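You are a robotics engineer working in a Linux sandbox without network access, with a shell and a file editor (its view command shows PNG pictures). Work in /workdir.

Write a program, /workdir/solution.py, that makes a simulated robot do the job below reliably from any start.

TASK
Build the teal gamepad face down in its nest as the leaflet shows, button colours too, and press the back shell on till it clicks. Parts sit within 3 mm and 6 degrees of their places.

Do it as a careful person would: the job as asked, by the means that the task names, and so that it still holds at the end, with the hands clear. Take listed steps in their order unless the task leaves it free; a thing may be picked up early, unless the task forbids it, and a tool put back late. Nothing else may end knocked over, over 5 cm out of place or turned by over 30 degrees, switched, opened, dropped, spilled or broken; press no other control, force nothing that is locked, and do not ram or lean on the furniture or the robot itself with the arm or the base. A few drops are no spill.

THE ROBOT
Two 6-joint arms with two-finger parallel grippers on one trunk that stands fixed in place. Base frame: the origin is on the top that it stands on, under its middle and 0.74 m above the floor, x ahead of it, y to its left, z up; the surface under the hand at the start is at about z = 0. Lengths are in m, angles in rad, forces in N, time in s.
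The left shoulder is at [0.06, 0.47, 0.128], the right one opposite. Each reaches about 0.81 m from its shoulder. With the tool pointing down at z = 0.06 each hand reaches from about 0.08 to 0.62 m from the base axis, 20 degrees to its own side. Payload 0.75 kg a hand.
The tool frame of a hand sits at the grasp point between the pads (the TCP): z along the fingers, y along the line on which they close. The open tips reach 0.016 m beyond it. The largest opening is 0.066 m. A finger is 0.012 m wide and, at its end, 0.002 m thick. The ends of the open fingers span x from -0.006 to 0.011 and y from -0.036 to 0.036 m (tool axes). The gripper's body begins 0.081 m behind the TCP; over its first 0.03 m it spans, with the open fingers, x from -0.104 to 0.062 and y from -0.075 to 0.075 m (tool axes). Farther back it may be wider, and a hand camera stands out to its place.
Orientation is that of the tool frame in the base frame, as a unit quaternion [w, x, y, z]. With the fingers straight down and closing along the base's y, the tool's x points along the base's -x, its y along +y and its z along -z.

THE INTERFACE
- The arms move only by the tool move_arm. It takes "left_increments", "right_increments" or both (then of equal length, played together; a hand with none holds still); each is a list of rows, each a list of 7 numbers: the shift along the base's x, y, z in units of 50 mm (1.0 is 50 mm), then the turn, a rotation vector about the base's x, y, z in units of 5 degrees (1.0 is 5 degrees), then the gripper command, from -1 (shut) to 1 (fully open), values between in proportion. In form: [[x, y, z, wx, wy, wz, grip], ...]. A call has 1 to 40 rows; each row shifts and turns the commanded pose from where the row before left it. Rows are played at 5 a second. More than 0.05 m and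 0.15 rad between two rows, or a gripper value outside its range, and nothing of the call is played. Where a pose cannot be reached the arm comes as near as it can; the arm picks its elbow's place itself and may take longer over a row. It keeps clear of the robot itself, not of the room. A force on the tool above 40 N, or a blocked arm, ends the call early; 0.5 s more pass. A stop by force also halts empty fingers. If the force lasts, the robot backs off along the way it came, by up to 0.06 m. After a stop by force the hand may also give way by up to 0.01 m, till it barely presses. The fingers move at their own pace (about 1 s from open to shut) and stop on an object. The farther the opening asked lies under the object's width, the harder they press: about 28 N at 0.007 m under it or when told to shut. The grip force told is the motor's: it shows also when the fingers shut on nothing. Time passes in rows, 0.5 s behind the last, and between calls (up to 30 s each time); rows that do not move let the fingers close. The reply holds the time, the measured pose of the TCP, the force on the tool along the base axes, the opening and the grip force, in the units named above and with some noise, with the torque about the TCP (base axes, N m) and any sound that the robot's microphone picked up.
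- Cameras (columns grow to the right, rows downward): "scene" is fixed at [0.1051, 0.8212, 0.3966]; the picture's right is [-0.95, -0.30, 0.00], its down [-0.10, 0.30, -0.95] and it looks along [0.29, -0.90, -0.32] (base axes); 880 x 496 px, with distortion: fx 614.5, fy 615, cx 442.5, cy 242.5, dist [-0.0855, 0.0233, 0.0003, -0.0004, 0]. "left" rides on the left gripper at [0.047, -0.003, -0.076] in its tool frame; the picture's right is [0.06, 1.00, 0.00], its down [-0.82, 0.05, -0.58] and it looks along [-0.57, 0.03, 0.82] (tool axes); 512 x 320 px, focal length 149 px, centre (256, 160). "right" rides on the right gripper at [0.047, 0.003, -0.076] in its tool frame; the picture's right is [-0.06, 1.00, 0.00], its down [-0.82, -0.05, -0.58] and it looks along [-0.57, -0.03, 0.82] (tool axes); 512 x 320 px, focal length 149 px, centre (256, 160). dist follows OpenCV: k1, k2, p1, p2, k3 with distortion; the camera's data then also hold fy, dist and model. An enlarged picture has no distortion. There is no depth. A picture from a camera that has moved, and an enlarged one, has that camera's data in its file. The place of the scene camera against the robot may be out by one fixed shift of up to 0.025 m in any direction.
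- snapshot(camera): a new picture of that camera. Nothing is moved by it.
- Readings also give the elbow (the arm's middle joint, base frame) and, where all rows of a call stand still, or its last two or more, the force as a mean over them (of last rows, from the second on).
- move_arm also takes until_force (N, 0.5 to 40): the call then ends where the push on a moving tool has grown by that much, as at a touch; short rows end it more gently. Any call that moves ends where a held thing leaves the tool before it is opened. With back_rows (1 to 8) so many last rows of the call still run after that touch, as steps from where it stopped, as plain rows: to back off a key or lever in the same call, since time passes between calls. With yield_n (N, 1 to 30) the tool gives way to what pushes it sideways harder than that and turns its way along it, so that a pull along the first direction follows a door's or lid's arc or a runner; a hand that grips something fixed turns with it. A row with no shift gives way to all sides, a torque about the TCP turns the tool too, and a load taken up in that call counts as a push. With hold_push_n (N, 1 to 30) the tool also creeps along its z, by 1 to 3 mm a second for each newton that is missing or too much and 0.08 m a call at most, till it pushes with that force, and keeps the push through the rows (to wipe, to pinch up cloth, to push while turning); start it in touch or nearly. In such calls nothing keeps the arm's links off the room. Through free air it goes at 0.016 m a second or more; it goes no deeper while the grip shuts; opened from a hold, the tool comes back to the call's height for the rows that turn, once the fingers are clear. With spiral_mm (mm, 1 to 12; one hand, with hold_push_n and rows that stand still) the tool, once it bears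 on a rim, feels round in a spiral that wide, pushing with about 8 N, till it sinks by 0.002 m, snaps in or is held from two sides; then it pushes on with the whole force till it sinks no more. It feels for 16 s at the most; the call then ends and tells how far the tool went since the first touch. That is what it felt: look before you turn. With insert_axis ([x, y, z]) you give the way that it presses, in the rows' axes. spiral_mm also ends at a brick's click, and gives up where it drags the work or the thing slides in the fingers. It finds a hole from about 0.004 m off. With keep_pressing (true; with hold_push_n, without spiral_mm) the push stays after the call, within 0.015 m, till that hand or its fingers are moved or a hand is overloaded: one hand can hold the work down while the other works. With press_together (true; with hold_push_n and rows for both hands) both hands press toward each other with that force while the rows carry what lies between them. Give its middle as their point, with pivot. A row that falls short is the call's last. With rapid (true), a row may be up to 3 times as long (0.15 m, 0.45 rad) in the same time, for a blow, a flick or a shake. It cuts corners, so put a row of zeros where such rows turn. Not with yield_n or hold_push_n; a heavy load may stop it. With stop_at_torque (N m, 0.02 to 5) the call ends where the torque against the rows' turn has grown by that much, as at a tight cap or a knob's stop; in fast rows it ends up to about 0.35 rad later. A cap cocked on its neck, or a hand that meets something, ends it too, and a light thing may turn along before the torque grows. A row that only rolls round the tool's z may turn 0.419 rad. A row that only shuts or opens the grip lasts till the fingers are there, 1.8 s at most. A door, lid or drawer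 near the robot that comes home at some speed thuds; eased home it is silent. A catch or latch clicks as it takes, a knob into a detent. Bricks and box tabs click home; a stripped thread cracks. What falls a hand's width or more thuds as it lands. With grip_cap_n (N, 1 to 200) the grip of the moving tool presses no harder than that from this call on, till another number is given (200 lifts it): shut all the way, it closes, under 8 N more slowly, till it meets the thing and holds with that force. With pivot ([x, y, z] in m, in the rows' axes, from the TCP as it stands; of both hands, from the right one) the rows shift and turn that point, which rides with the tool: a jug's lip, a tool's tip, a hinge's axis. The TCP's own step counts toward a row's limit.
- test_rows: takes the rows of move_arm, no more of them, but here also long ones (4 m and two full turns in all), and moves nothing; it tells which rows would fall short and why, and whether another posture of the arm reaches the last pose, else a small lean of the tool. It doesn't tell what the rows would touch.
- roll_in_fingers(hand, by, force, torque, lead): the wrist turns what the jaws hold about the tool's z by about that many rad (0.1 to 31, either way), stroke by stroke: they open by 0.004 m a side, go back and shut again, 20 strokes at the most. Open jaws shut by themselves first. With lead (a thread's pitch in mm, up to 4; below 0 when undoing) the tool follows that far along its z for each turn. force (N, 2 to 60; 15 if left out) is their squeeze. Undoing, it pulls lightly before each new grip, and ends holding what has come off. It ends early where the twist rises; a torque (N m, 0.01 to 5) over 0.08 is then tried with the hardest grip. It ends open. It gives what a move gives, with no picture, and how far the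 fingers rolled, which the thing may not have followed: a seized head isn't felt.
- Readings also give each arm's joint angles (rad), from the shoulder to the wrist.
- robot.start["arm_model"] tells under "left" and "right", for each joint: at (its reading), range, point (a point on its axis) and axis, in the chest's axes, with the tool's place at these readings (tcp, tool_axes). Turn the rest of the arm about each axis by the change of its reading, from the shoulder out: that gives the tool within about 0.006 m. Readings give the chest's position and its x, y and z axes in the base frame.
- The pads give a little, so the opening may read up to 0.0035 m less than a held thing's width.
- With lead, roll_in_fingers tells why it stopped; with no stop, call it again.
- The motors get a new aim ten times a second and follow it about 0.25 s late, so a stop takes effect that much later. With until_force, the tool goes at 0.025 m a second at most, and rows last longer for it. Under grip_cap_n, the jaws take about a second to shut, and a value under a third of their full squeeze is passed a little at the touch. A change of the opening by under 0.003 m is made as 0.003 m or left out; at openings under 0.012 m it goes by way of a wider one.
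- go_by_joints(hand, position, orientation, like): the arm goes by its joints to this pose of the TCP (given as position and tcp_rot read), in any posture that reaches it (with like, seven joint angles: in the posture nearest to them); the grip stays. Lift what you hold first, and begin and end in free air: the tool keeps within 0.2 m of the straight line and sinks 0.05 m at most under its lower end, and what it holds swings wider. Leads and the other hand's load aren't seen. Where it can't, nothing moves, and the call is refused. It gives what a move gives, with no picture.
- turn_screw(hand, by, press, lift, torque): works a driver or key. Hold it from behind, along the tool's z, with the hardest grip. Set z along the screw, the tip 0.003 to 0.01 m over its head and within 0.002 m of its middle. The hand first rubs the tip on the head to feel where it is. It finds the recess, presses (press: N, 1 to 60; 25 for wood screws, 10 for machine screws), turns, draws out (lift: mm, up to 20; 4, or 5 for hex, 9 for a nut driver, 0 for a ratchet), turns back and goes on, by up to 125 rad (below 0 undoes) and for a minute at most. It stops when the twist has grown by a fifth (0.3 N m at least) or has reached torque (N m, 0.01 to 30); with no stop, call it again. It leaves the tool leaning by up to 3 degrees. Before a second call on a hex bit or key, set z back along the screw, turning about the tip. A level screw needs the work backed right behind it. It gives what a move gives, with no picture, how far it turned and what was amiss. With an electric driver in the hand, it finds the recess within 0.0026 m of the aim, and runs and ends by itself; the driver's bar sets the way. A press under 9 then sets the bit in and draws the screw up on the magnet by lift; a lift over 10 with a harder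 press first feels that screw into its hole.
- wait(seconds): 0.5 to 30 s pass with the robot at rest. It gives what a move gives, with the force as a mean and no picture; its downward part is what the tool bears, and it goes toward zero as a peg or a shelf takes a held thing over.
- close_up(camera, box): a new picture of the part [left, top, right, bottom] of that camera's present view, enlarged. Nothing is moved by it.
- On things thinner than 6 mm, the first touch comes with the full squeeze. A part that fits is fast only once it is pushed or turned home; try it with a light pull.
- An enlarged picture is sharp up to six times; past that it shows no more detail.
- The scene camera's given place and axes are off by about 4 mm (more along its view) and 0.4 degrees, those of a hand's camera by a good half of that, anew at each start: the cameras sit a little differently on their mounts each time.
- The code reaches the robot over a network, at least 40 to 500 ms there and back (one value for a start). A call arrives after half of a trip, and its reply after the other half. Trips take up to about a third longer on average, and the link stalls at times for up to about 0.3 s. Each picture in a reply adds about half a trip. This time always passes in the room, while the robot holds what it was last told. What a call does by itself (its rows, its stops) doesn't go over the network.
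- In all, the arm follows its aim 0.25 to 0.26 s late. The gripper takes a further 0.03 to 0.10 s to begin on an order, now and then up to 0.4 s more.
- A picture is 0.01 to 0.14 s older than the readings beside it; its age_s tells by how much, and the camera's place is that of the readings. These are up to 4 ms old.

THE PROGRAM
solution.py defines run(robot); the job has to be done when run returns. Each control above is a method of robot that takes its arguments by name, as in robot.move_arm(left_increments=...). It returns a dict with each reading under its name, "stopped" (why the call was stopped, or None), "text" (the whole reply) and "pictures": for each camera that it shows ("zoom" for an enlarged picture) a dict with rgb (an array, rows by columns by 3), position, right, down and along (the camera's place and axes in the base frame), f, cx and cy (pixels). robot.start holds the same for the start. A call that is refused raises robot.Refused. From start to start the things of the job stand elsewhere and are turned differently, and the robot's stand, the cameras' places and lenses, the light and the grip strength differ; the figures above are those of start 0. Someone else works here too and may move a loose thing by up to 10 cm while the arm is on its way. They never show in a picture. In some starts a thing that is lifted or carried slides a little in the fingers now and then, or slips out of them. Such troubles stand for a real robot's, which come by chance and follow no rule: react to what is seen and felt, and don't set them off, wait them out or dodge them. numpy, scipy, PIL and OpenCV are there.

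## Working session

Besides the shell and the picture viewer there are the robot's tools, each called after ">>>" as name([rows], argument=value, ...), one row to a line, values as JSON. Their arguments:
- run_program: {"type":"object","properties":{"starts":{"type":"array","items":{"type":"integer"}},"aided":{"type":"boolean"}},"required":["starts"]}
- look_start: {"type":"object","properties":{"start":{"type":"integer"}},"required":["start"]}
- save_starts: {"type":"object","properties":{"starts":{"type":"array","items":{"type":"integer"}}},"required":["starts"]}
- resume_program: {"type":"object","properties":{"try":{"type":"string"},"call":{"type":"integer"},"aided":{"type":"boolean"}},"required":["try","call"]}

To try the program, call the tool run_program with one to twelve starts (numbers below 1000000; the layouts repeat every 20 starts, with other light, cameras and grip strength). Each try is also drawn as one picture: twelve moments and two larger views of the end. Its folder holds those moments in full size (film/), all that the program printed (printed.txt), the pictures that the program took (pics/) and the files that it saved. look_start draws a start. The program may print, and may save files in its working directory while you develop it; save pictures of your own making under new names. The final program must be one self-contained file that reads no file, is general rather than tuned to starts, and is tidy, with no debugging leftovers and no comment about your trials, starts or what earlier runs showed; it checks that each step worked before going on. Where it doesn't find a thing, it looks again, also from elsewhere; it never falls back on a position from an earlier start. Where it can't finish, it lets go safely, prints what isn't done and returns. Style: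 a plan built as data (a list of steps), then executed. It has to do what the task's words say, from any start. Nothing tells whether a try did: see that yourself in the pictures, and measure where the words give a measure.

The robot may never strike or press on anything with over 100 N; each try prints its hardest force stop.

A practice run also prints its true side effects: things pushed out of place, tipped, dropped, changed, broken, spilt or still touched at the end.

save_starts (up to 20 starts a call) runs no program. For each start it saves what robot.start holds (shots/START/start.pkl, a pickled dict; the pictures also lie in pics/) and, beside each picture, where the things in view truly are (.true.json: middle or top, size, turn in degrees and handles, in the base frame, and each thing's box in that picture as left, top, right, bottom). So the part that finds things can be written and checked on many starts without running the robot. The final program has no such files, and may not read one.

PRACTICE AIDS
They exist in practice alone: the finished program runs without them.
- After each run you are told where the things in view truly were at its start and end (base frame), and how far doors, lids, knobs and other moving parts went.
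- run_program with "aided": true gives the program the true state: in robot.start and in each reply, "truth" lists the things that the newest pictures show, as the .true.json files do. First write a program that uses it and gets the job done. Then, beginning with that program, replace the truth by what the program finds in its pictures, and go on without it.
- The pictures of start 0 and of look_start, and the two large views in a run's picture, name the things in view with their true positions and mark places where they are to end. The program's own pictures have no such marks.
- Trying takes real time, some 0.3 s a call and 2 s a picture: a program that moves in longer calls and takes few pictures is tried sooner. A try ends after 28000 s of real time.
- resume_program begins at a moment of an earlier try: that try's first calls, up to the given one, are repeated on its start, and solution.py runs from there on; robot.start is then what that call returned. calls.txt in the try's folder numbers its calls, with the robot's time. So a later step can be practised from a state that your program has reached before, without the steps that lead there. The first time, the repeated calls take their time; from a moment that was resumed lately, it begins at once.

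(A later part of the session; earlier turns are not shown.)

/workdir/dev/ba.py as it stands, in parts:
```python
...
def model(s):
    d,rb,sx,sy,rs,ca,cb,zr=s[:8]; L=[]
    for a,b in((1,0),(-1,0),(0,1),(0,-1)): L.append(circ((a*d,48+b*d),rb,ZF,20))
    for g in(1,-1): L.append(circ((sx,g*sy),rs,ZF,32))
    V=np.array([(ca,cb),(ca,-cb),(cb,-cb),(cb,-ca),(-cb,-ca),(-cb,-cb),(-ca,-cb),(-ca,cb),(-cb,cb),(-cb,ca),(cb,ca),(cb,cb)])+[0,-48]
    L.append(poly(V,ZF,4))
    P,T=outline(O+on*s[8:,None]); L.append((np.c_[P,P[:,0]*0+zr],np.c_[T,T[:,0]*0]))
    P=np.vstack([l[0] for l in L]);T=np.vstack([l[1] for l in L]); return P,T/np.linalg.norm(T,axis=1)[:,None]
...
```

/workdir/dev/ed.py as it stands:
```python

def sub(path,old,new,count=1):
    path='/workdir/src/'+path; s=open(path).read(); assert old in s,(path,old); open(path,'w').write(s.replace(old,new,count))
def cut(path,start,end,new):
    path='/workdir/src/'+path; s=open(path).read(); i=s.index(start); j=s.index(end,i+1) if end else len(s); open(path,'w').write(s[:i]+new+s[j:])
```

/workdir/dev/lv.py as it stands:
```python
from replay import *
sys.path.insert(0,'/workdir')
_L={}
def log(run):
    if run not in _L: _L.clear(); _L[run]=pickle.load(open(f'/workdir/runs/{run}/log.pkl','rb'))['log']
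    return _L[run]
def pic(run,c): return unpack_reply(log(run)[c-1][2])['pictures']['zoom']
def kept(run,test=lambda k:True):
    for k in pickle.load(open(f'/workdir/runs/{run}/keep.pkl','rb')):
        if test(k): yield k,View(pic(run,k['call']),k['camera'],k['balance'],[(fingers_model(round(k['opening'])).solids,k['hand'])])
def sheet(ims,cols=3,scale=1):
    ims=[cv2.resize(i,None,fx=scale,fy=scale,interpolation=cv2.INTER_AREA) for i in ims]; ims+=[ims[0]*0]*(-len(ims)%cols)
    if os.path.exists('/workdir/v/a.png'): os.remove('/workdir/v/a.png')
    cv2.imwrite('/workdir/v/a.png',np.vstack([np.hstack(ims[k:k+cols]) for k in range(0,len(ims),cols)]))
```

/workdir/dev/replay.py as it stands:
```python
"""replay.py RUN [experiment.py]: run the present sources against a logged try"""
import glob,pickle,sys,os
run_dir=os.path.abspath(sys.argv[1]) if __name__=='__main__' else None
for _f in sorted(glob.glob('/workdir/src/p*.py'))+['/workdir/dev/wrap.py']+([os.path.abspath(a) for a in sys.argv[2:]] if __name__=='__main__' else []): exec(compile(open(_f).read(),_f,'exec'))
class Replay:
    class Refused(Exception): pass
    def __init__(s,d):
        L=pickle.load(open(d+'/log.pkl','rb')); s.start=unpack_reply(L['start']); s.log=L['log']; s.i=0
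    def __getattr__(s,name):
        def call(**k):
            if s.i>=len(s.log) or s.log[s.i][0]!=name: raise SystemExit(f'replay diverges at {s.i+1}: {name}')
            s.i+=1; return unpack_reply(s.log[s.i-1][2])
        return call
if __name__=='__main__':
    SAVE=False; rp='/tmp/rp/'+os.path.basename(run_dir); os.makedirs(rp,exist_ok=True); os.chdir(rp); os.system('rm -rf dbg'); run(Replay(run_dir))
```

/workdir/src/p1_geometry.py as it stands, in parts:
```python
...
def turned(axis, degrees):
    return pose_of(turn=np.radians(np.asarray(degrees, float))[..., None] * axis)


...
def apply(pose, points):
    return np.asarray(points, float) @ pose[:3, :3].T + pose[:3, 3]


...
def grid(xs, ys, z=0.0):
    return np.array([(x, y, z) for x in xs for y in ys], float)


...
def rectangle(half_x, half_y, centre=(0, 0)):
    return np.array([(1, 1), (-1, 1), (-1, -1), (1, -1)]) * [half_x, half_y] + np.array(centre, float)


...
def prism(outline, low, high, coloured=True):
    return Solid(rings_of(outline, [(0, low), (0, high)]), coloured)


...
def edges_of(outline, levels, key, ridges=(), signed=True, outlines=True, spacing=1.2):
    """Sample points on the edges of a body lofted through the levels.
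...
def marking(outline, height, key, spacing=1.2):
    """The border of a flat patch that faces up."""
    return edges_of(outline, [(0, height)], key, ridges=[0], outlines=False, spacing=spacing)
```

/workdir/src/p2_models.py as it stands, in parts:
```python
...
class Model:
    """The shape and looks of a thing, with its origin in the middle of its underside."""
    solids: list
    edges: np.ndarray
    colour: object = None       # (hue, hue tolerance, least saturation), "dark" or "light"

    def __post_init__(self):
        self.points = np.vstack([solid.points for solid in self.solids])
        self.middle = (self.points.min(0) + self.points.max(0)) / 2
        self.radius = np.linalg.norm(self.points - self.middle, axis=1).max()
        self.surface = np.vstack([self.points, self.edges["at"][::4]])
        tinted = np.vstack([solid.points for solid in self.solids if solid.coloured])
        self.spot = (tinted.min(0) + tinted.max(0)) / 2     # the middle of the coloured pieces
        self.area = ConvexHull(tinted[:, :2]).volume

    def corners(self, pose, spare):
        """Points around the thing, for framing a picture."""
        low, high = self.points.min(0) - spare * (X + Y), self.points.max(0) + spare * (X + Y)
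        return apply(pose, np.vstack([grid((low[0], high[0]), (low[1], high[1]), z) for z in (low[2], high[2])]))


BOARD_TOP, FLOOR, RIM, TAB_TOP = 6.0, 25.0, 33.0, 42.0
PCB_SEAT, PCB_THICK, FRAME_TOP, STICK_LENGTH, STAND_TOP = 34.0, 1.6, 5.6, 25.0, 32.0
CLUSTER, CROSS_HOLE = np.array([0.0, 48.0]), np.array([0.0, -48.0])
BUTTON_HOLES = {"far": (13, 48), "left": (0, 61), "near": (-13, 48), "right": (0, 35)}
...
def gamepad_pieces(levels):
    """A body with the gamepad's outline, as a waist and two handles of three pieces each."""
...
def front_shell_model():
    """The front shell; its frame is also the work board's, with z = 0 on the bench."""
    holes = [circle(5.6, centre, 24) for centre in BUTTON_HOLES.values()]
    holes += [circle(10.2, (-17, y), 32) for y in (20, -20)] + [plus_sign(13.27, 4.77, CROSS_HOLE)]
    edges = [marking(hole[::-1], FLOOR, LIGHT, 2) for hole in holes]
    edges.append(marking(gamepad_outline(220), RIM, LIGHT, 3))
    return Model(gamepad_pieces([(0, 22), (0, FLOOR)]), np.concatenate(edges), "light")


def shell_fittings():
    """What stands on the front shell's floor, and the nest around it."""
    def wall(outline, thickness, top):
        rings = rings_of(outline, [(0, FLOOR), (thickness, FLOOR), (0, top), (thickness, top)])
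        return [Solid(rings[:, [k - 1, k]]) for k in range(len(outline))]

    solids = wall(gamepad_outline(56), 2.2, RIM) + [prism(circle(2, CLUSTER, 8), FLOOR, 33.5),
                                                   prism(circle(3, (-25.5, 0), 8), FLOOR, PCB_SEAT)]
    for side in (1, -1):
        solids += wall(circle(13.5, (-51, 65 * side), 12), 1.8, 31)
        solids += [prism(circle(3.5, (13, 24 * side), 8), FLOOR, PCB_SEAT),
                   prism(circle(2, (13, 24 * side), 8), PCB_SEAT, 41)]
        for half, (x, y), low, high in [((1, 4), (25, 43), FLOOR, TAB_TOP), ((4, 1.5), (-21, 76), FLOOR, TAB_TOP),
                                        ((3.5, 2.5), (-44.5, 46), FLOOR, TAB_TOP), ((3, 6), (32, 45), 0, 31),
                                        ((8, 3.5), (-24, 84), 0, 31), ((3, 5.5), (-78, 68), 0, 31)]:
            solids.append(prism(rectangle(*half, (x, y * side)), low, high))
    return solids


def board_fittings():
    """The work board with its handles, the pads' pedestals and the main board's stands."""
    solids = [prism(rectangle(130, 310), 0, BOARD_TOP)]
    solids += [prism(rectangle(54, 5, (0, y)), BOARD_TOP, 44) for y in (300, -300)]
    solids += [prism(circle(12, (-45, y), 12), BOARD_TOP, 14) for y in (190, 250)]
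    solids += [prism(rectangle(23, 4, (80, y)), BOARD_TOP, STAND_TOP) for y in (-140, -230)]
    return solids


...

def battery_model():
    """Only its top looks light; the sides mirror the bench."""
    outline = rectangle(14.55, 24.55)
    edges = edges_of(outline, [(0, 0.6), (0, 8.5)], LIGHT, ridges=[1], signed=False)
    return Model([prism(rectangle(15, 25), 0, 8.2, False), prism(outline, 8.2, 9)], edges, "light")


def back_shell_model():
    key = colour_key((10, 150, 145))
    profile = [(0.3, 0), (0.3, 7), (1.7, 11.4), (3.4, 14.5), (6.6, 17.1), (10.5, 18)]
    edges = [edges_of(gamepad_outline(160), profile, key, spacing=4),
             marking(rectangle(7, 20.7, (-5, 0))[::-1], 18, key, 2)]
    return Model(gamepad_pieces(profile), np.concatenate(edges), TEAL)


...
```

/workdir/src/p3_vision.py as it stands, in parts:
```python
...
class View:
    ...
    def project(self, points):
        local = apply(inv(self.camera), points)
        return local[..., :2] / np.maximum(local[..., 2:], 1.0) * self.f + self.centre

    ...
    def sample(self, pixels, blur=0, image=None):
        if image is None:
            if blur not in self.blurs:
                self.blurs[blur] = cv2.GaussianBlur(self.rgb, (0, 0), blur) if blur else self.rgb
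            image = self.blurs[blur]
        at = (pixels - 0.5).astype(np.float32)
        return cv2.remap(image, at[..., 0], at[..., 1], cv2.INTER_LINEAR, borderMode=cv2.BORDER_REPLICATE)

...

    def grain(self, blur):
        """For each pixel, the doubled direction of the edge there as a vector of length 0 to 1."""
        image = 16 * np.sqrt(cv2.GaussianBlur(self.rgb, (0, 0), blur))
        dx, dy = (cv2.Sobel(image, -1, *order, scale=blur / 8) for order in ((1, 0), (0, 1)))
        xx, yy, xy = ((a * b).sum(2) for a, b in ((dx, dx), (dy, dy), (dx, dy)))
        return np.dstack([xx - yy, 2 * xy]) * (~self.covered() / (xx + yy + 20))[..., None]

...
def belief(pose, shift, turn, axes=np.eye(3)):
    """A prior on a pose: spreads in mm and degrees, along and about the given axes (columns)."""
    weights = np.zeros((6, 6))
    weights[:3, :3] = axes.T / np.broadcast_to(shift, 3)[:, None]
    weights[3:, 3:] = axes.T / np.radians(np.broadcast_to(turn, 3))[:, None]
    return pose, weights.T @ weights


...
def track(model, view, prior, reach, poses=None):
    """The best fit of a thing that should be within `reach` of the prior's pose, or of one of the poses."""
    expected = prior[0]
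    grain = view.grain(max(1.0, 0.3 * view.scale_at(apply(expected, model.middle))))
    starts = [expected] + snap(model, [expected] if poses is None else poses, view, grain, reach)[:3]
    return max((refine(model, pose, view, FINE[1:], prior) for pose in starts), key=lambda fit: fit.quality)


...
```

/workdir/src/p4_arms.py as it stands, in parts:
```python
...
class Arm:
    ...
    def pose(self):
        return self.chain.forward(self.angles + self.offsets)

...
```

View /workdir/v/a.png

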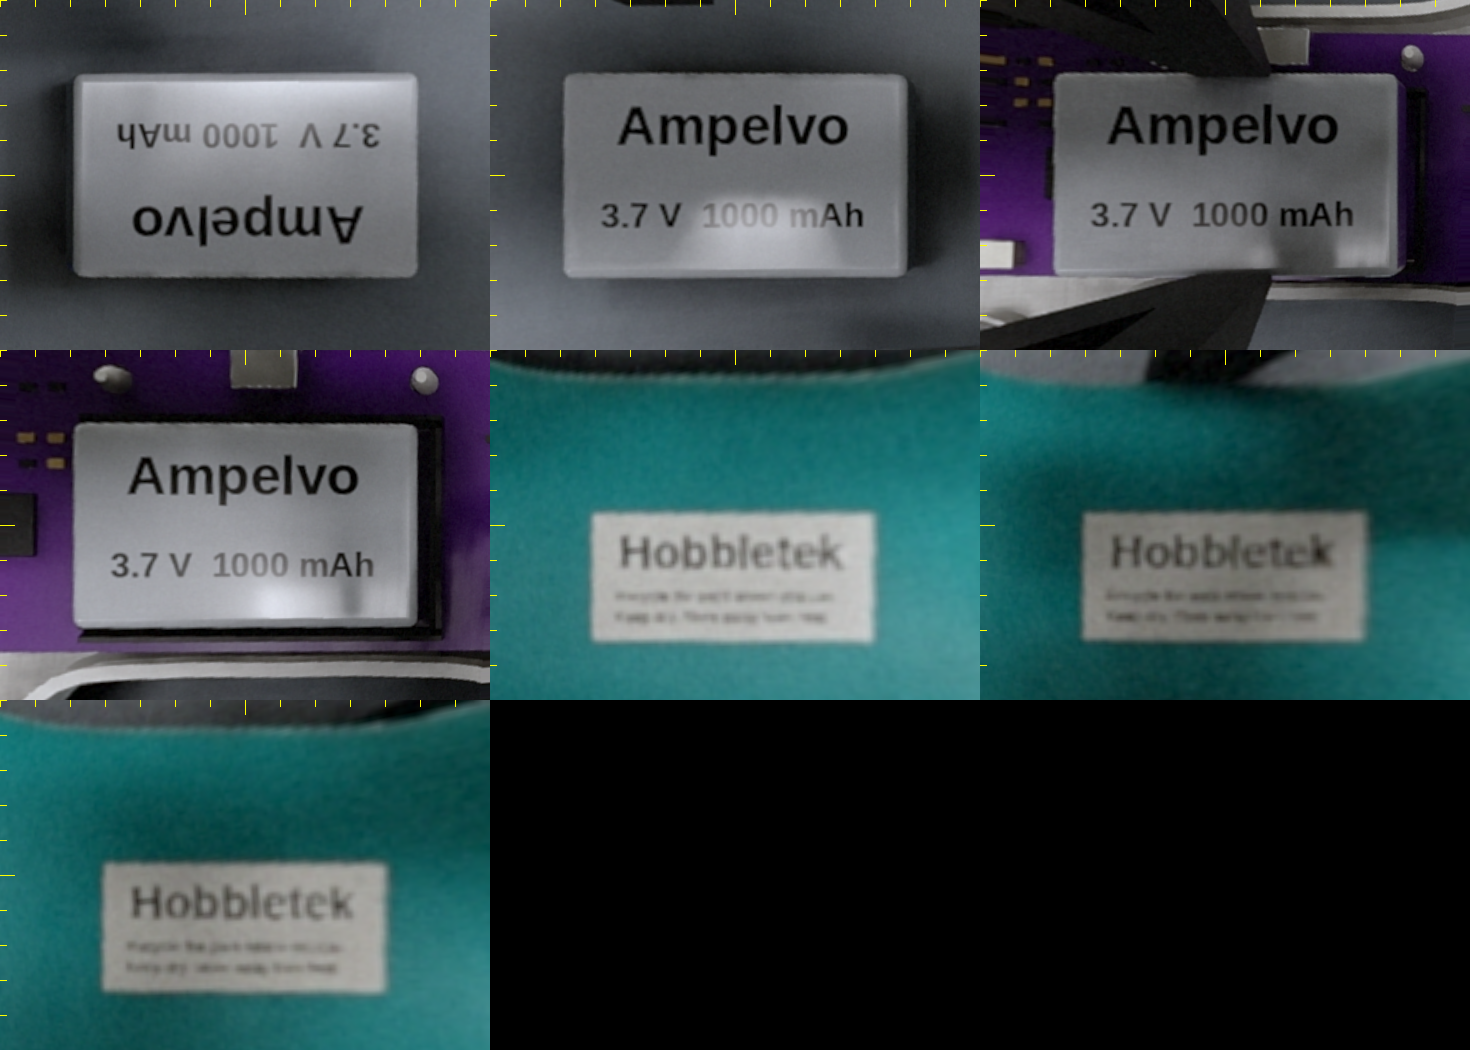

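```bash
cd /workdir/dev; cp -r ../src ../dev/src_015; cat > e6.py <<'E'
from ed import *
m='p2_models.py'
sub(m,'''    colour: object = None       # (hue, hue tolerance, least saturation), "dark" or "light"
''','''    colour: object = None       # (hue, hue tolerance, least saturation), "dark" or "light"
    bold_print: object = None   # points on the print that tells the ends of a symmetric thing apart
''')
sub(m,'''BOARD_TOP, FLOOR, RIM, TAB_TOP = 6.0, 25.0, 33.0, 42.0
PCB_SEAT, PCB_THICK, FRAME_TOP, STICK_LENGTH, STAND_TOP = 34.0, 1.6, 5.6, 25.0, 32.0
''','''BOARD_TOP, PEDESTAL_TOP, STAND_TOP = 6.0, 14.0, 32.0
FLOOR, RIM, PCB_SEAT, TAB_TOP = 27.0, 35.0, 36.0, 44.0
PCB_THICK, FRAME_TOP, STICK_LENGTH, STEM_LENGTH = 1.6, 5.6, 25.0, 9.0
LABEL = np.array([-7.5, 0.0, 18.0])         # the middle of the label on the back shell
''')
sub(m,'gamepad_pieces([(0, 22), (0, FLOOR)])','gamepad_pieces([(0, FLOOR - 3), (0, FLOOR)])')
sub(m,'FLOOR, 33.5)','FLOOR, 35.5)')
sub(m,'1.8, 31)','1.8, 33)')
sub(m,'PCB_SEAT, 41)','PCB_SEAT, 43)')
sub(m,'(32, 45), 0, 31)','(32, 45), 0, 33)'); sub(m,'(-24, 84), 0, 31)','(-24, 84), 0, 33)'); sub(m,'(-78, 68), 0, 31)','(-78, 68), 0, 33)')
sub(m,'BOARD_TOP, 14) for','BOARD_TOP, PEDESTAL_TOP) for')
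cut(m,'def battery_model','def back_shell_model','''def battery_model():
    """Only its top looks light; the sides mirror the bench. The maker's name lies toward x."""
    outline = rectangle(14.75, 24.75)
    edges = edges_of(outline, [(0, 0.6), (0, 8.5)], LIGHT, ridges=[1], signed=False)
    name = grid(np.linspace(4, 10, 13), np.linspace(-16, 16, 65), 9).reshape(13, 65, 3)
    return Model([prism(rectangle(15, 25), 0, 8.2, False), prism(outline, 8.2, 9)], edges, "light", name)


''')
sub(m,'marking(rectangle(7, 20.7, (-5, 0))[::-1], 18, key, 2)','marking(rectangle(9.25, 20.3, LABEL[:2])[::-1], LABEL[2], key, 2)')

v='p3_vision.py'
sub(v,'''    def grain(self, blur):''','''    def right_way_round(self, model, pose):
        """The pose, or its half turn if the bold print shows on the other side."""
        def ink(turned_pose):
            patch = self.sample(self.project(apply(turned_pose, model.bold_print))).mean(2) + 1
            return 1 - np.mean(patch / cv2.dilate(patch, np.ones((7, 7), np.uint8)))

        return pose if model.bold_print is None else max(pose @ turned(Z, [0, 180]), key=ink)

    def grain(self, blur):''')
E
python3 e6.py; cat > t9.py <<'E'
from lv import *
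m=battery_model()
for k,v in kept('015_start8',lambda k:k['name'] in('battery',)):
    f=track(m,v,belief(k['pose'],5,3),4)
    r=[]
    for P in f.pose@turned(Z,[0,180]):
        patch = v.sample(v.project(apply(P, m.bold_print))).mean(2) + 1
        r.append(1 - np.mean(patch / cv2.dilate(patch, np.ones((7, 7), np.uint8))))
    print(k['call'],k['who'],ps(f.pose),f.quality,np.round(r,2),ps(v.right_way_round(m,f.pose)))
m=back_shell_model()
for k,v in kept('015_start8',lambda k:k['name'] in('back shell',)):
    f=track(m,v,belief(k['pose'],5,3),4); print(k['call'],k['who'],ps(f.pose),f.quality)
import json
for i in range(20):
    t=json.load(open(f'/workdir/shots/{i}/pics/000_scene.true.json'))
    t=t if isinstance(t,list) else t.get('things',t)
    print(i,[(a['name'][:9],a['yaw'],a['tilt']) for a in t if 'batt' in a['name'] or 'back' in a['name'] or 'main' in a['name']])
E
python3 t9.py
```

```text
[0 0s]   track q0.85 n171 [ 0.1  0.7 -1.6  0.9 -0.1  0. ]
493 pick [ 341.8 -219.5    5.6] tilt 0.2 yaw 179.2 0.8463593582660324 [0.15 0.34] [ 341.8 -219.5    5.6] tilt 0.2 yaw -0.8
[0 0s]   track q0.83 n171 [ 0.   0.7 -1.6  0.9 -0.1 -0. ]
525 pick [ 245.  -222.4    6.2] tilt 0.4 yaw -2.5 0.8292061283930212 [0.34 0.15] [ 245.  -222.4    6.2] tilt 0.4 yaw -2.5
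[0 0s]   track q0.78 n153 [ 0.2  1.1 -2.   1.8  0.2  0.2]
537 measure_load [340.9  -5.7  55.4] tilt 1.8 yaw -0.6 0.778386923027277 [0.39 0.2 ] [340.9  -5.7  55.4] tilt 1.8 yaw -0.6
[0 0s]   track q0.78 n171 [ 0.   0.6 -1.3  0.5 -0.  -0. ]
548 check [341.6  -3.7  36.4] tilt 1.2 yaw -0.9 0.78160457359812 [0.35 0.15] [341.6  -3.7  36.4] tilt 1.2 yaw -0.9
[0 0s]   track q0.95 n174 [ 0.   0.2 -0.  -0.1  0.1  0.1]
554 pick [442.7 189.4   5.1] tilt 0.9 yaw -0.6 0.9482758620689655
[0 0s]   track q0.90 n155 [-0.   0.2  0.1 -0.   0.2  0.1]
567 measure_load [351.3  -2.3  53.7] tilt 1.2 yaw -1.2 0.9032258064516129
[0 0s]   track q0.83 n170 [-0.1  0.2  0.3 -0.1 -0.1  0. ]
578 check [352.7  -4.5  34.7] tilt 0.9 yaw -0.5 0.8294117647058824
0 [('main boar', -69.0, 49), ('flat batt', -90.0, 0), ('teal back', -90.0, 0)]
1 [('main boar', -90.0, 0), ('flat batt', -90.0, 0), ('teal back', -90.0, 0)]
2 [('main boar', -90.0, 0), ('flat batt', -155.0, 0), ('teal back', -90.0, 0)]
3 [('main boar', -90.0, 0), ('flat batt', 74.0, 0), ('teal back', -90.0, 0)]
4 [('main boar', 83.0, 1), ('flat batt', -108.0, 0), ('teal back', -90.0, 0)]
5 [('main boar', -90.0, 0), ('flat batt', -113.0, 0), ('teal back', -90.0, 0)]
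6 [('main boar', -90.0, 0), ('flat batt', -90.0, 0), ('teal back', -90.0, 0)]
7 [('main boar', -90.0, 0), ('flat batt', -19.0, 0), ('teal back', -90.0, 0)]
8 [('main boar', -58.0, 1), ('flat batt', -90.0, 0), ('teal back', -90.0, 0)]
9 [('main boar', -98.0, 52), ('flat batt', -15.0, 0), ('teal back', -90.0, 0)]
10 [('main boar', -90.0, 0), ('flat batt', -90.0, 0), ('teal back', -90.0, 0)]
11 [('main boar', -90.0, 0), ('flat batt', -167.0, 0), ('teal back', -90.0, 0)]
12 [('main boar', -90.0, 0), ('flat batt', -90.0, 0), ('teal back', -90.0, 0)]
13 [('main boar', -90.0, 0), ('flat batt', -90.0, 0), ('teal back', -90.0, 0)]
14 [('main boar', 91.0, 1), ('flat batt', 19.0, 0), ('teal back', -90.0, 0)]
15 [('main boar', -90.0, 0), ('flat batt', 170.0, 0), ('teal back', -90.0, 0)]
16 [('main boar', -90.0, 0), ('flat batt', -90.0, 0), ('teal back', -90.0, 0)]
17 [('main boar', -90.0, 0), ('flat batt', -96.0, 0), ('teal back', -90.0, 0)]
18 [('main boar', -90.0, 0), ('flat batt', -90.0, 0), ('teal back', -90.0, 0)]
19 [('main boar', -90.0, 0), ('flat batt', -90.0, 0), ('teal back', -90.0, 0)]
```

```bash
cd /workdir/dev; python3 - <<'E'
import pickle,numpy as np
for run in ['015_start3','015_start8','016_start8','017_start8']:
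    try: L=pickle.load(open(f'../runs/{run}/log.pkl','rb'))['log']
    except Exception as e: print(run,e); continue
    print(run,len(L),[(i+1,r.get('heard')) for i,(n,k,r) in enumerate(L) if r.get('heard')],[(i+1,r.get('stopped')) for i,(n,k,r) in enumerate(L) if r.get('stopped')])
    print([k for k in L[-1][2]])
E
cat ../runs/017_start8/printed.txt | cut -c1-200 | head -50; cat x5.py
```

```text
015_start3 440 [] [(374, 'stopped in row 9 (left hand): the held thing left the tool; the commanded pose is now the measured one'), (440, 'stopped in row 6 (right hand): the force on the tool passed its limit at 44 N (the readings are from after the stop); the commanded pose is now the measured one')]
['stopped', 'text', 'time_s', 'left_position', 'left_tcp_rot', 'left_wrist_force', 'left_torque', 'left_gripper_width', 'left_gripper_force', 'left_joint angles', 'left_elbow', 'right_position', 'right_tcp_rot', 'right_wrist_force', 'right_torque', 'right_gripper_width', 'right_gripper_force', 'right_joint angles', 'right_elbow', "right joints allow a turn about the tool's z of", 'chest position', 'chest axes', 'stops so far', 'stopped in row 6 (right hand)', 'pictures']
015_start8 578 [] []
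['stopped', 'text', '1.57 times; it has an f, cx and cy of its own', 'pictures']
016_start8 69 [] []
['stopped', 'text', 'every row is in reach', 'pictures']
017_start8 [Errno 2] No such file or directory: '../runs/017_start8/log.pkl'
['stopped', 'text', 'time_s', 'left_position', 'left_tcp_rot', 'left_wrist_force', 'left_torque', 'left_gripper_width', 'left_gripper_force', 'left_joint angles', 'left_elbow', 'right_position', 'righ
shut 924.8 [0.3524, 0.0024, 0.0886] [0.0, 0.6, -2.9] 0.0 None [] {}
down 925.9 [0.3526, 0.0018, 0.0873] [7.8, -13.6, 0.8] 0.0 None [] {}
down 926.9 [0.352, 0.0026, 0.0823] [8.9, -14.3, 0.4] 0.0 None [] {}
down 928.0 [0.3518, 0.0016, 0.081] [8.0, -12.9, 1.1] 0.0 None [] {}
down 929.0 [0.3518, 0.0018, 0.0771] [7.3, -13.6, 1.4] 0.0 None [] {}
down 930.1 [0.3514, 0.0018, 0.0736] [7.6, -12.1, 0.4] 0.0 None [] {}
down 931.2 [0.3512, 0.0022, 0.0701] [8.5, -13.6, 3.5] 0.0 None [] {}
down 932.3 [0.3511, 0.0022, 0.07] [8.5, -12.1, 4.6] 0.0 None [] {}
down 933.3 [0.3511, 0.0022, 0.07] [5.5, -9.5, 8.5] 0.0 None [] {}
down 934.4 [0.3513, 0.002, 0.0695] [5.3, -8.6, 9.6] 0.0 None [] {}
down 935.5 [0.3514, 0.0019, 0.0689] [4.6, -8.1, 11.1] 0.0 None [] {}
down 936.6 [0.3516, 0.0016, 0.0684] [3.2, -5.8, 13.6] 0.0 None [] {}
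down 937.6 [0.3519, 0.0014, 0.0678] [3.0, -6.5, 14.3] 0.0 None [] {}
down 938.7 [0.3521, 0.0012, 0.0676] [2.8, -5.9, 14.8] 0.0 None [] {}
down 939.8 [0.3527, 0.0006, 0.0674] [2.0, -3.9, 16.3] 0.0 None [] {}
down 940.9 [0.353, 0.0001, 0.0687] [0.5, 0.1, 21.4] 0.0 None [] {}
down 941.9 [0.3528, 0.0001, 0.0665] [-2.3, 2.4, 19.6] 0.0 None ['heard: snap'] {'heard': 'snap'}
down 943.0 [0.3529, -0.0002, 0.0656] [-1.7, 2.1, 24.7] 0.0 None [] {}
down 944.0 [0.353, -0.0003, 0.0654] [-3.2, 3.9, 26.8] 0.0 None [] {}
down 945.1 [0.353, -0.0003, 0.0653] [-2.5, 3.3, 32.9] 0.0 None [] {}
up 947.0 [0.3529, 0.0014, 0.118] [-6.9, 11.4, -3.6] 0.0 None [] {}
open 949.6 [0.352, 0.0001, 0.1203] [-1.6, 1.4, 0.5] 0.0655 None [] {}
def experiment(robot):
    b=Builder(robot); arm=b.arms[1]; b.park(b.arms[0])
    arm.aim=arm.angles+np.array([0,-17,-8,0,2,0])/1e3
    def rows(rs,tag):
        q=arm.angles; p=arm.pose
        r=robot.move_arm(right_increments=[[*(np.array(x)/50),0,0,0,1] for x in rs]); arm.read(r)
        for x in rs: arm.aim=arm.solve(pose_of(x)@arm.chain.forward(arm.aim))
        d=arm.pose[:3,3]-p[:3,3]
        print(tag,'dq',((arm.angles-q)*1e3)[[0,1,2,4]].round(),'lead',((arm.aim-arm.angles)*1e3)[[0,1,2,4]].round(),'rad/tan/z',np.array([d@u,d@np.cross(Z,u),d[2]]).round(1),'F',np.array([np.array(r['right_wrist_force'])@u,r['right_wrist_force'][2]]).round(1))
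    arm.follow(arm.line(arm.pose,hand_pose((363,15,110),0,0),20)); print(arm.angles)
    u=unit((arm.pose[:3,3]-arm.chain.shoulder)*(X+Y))
    for k in range(14): rows([-0.7*u],'in')
    for k in range(14): rows([0.7*u],'out')
    for k in range(4):
        rows([18*Z],'up1'); rows([0*Z]*5,'rest'); rows([-18*Z],'down1'); rows([0*Z]*5,'rest')
    for k in range(3):
        rows([2*Z]*9,'up9'); rows([-2*Z]*9,'down9')
    for k in range(16): rows([-1.5*Z],'dn')
    print(robot.test_rows(right_increments=[[0,0,-.1,0,0,0,1]])['text'])
```

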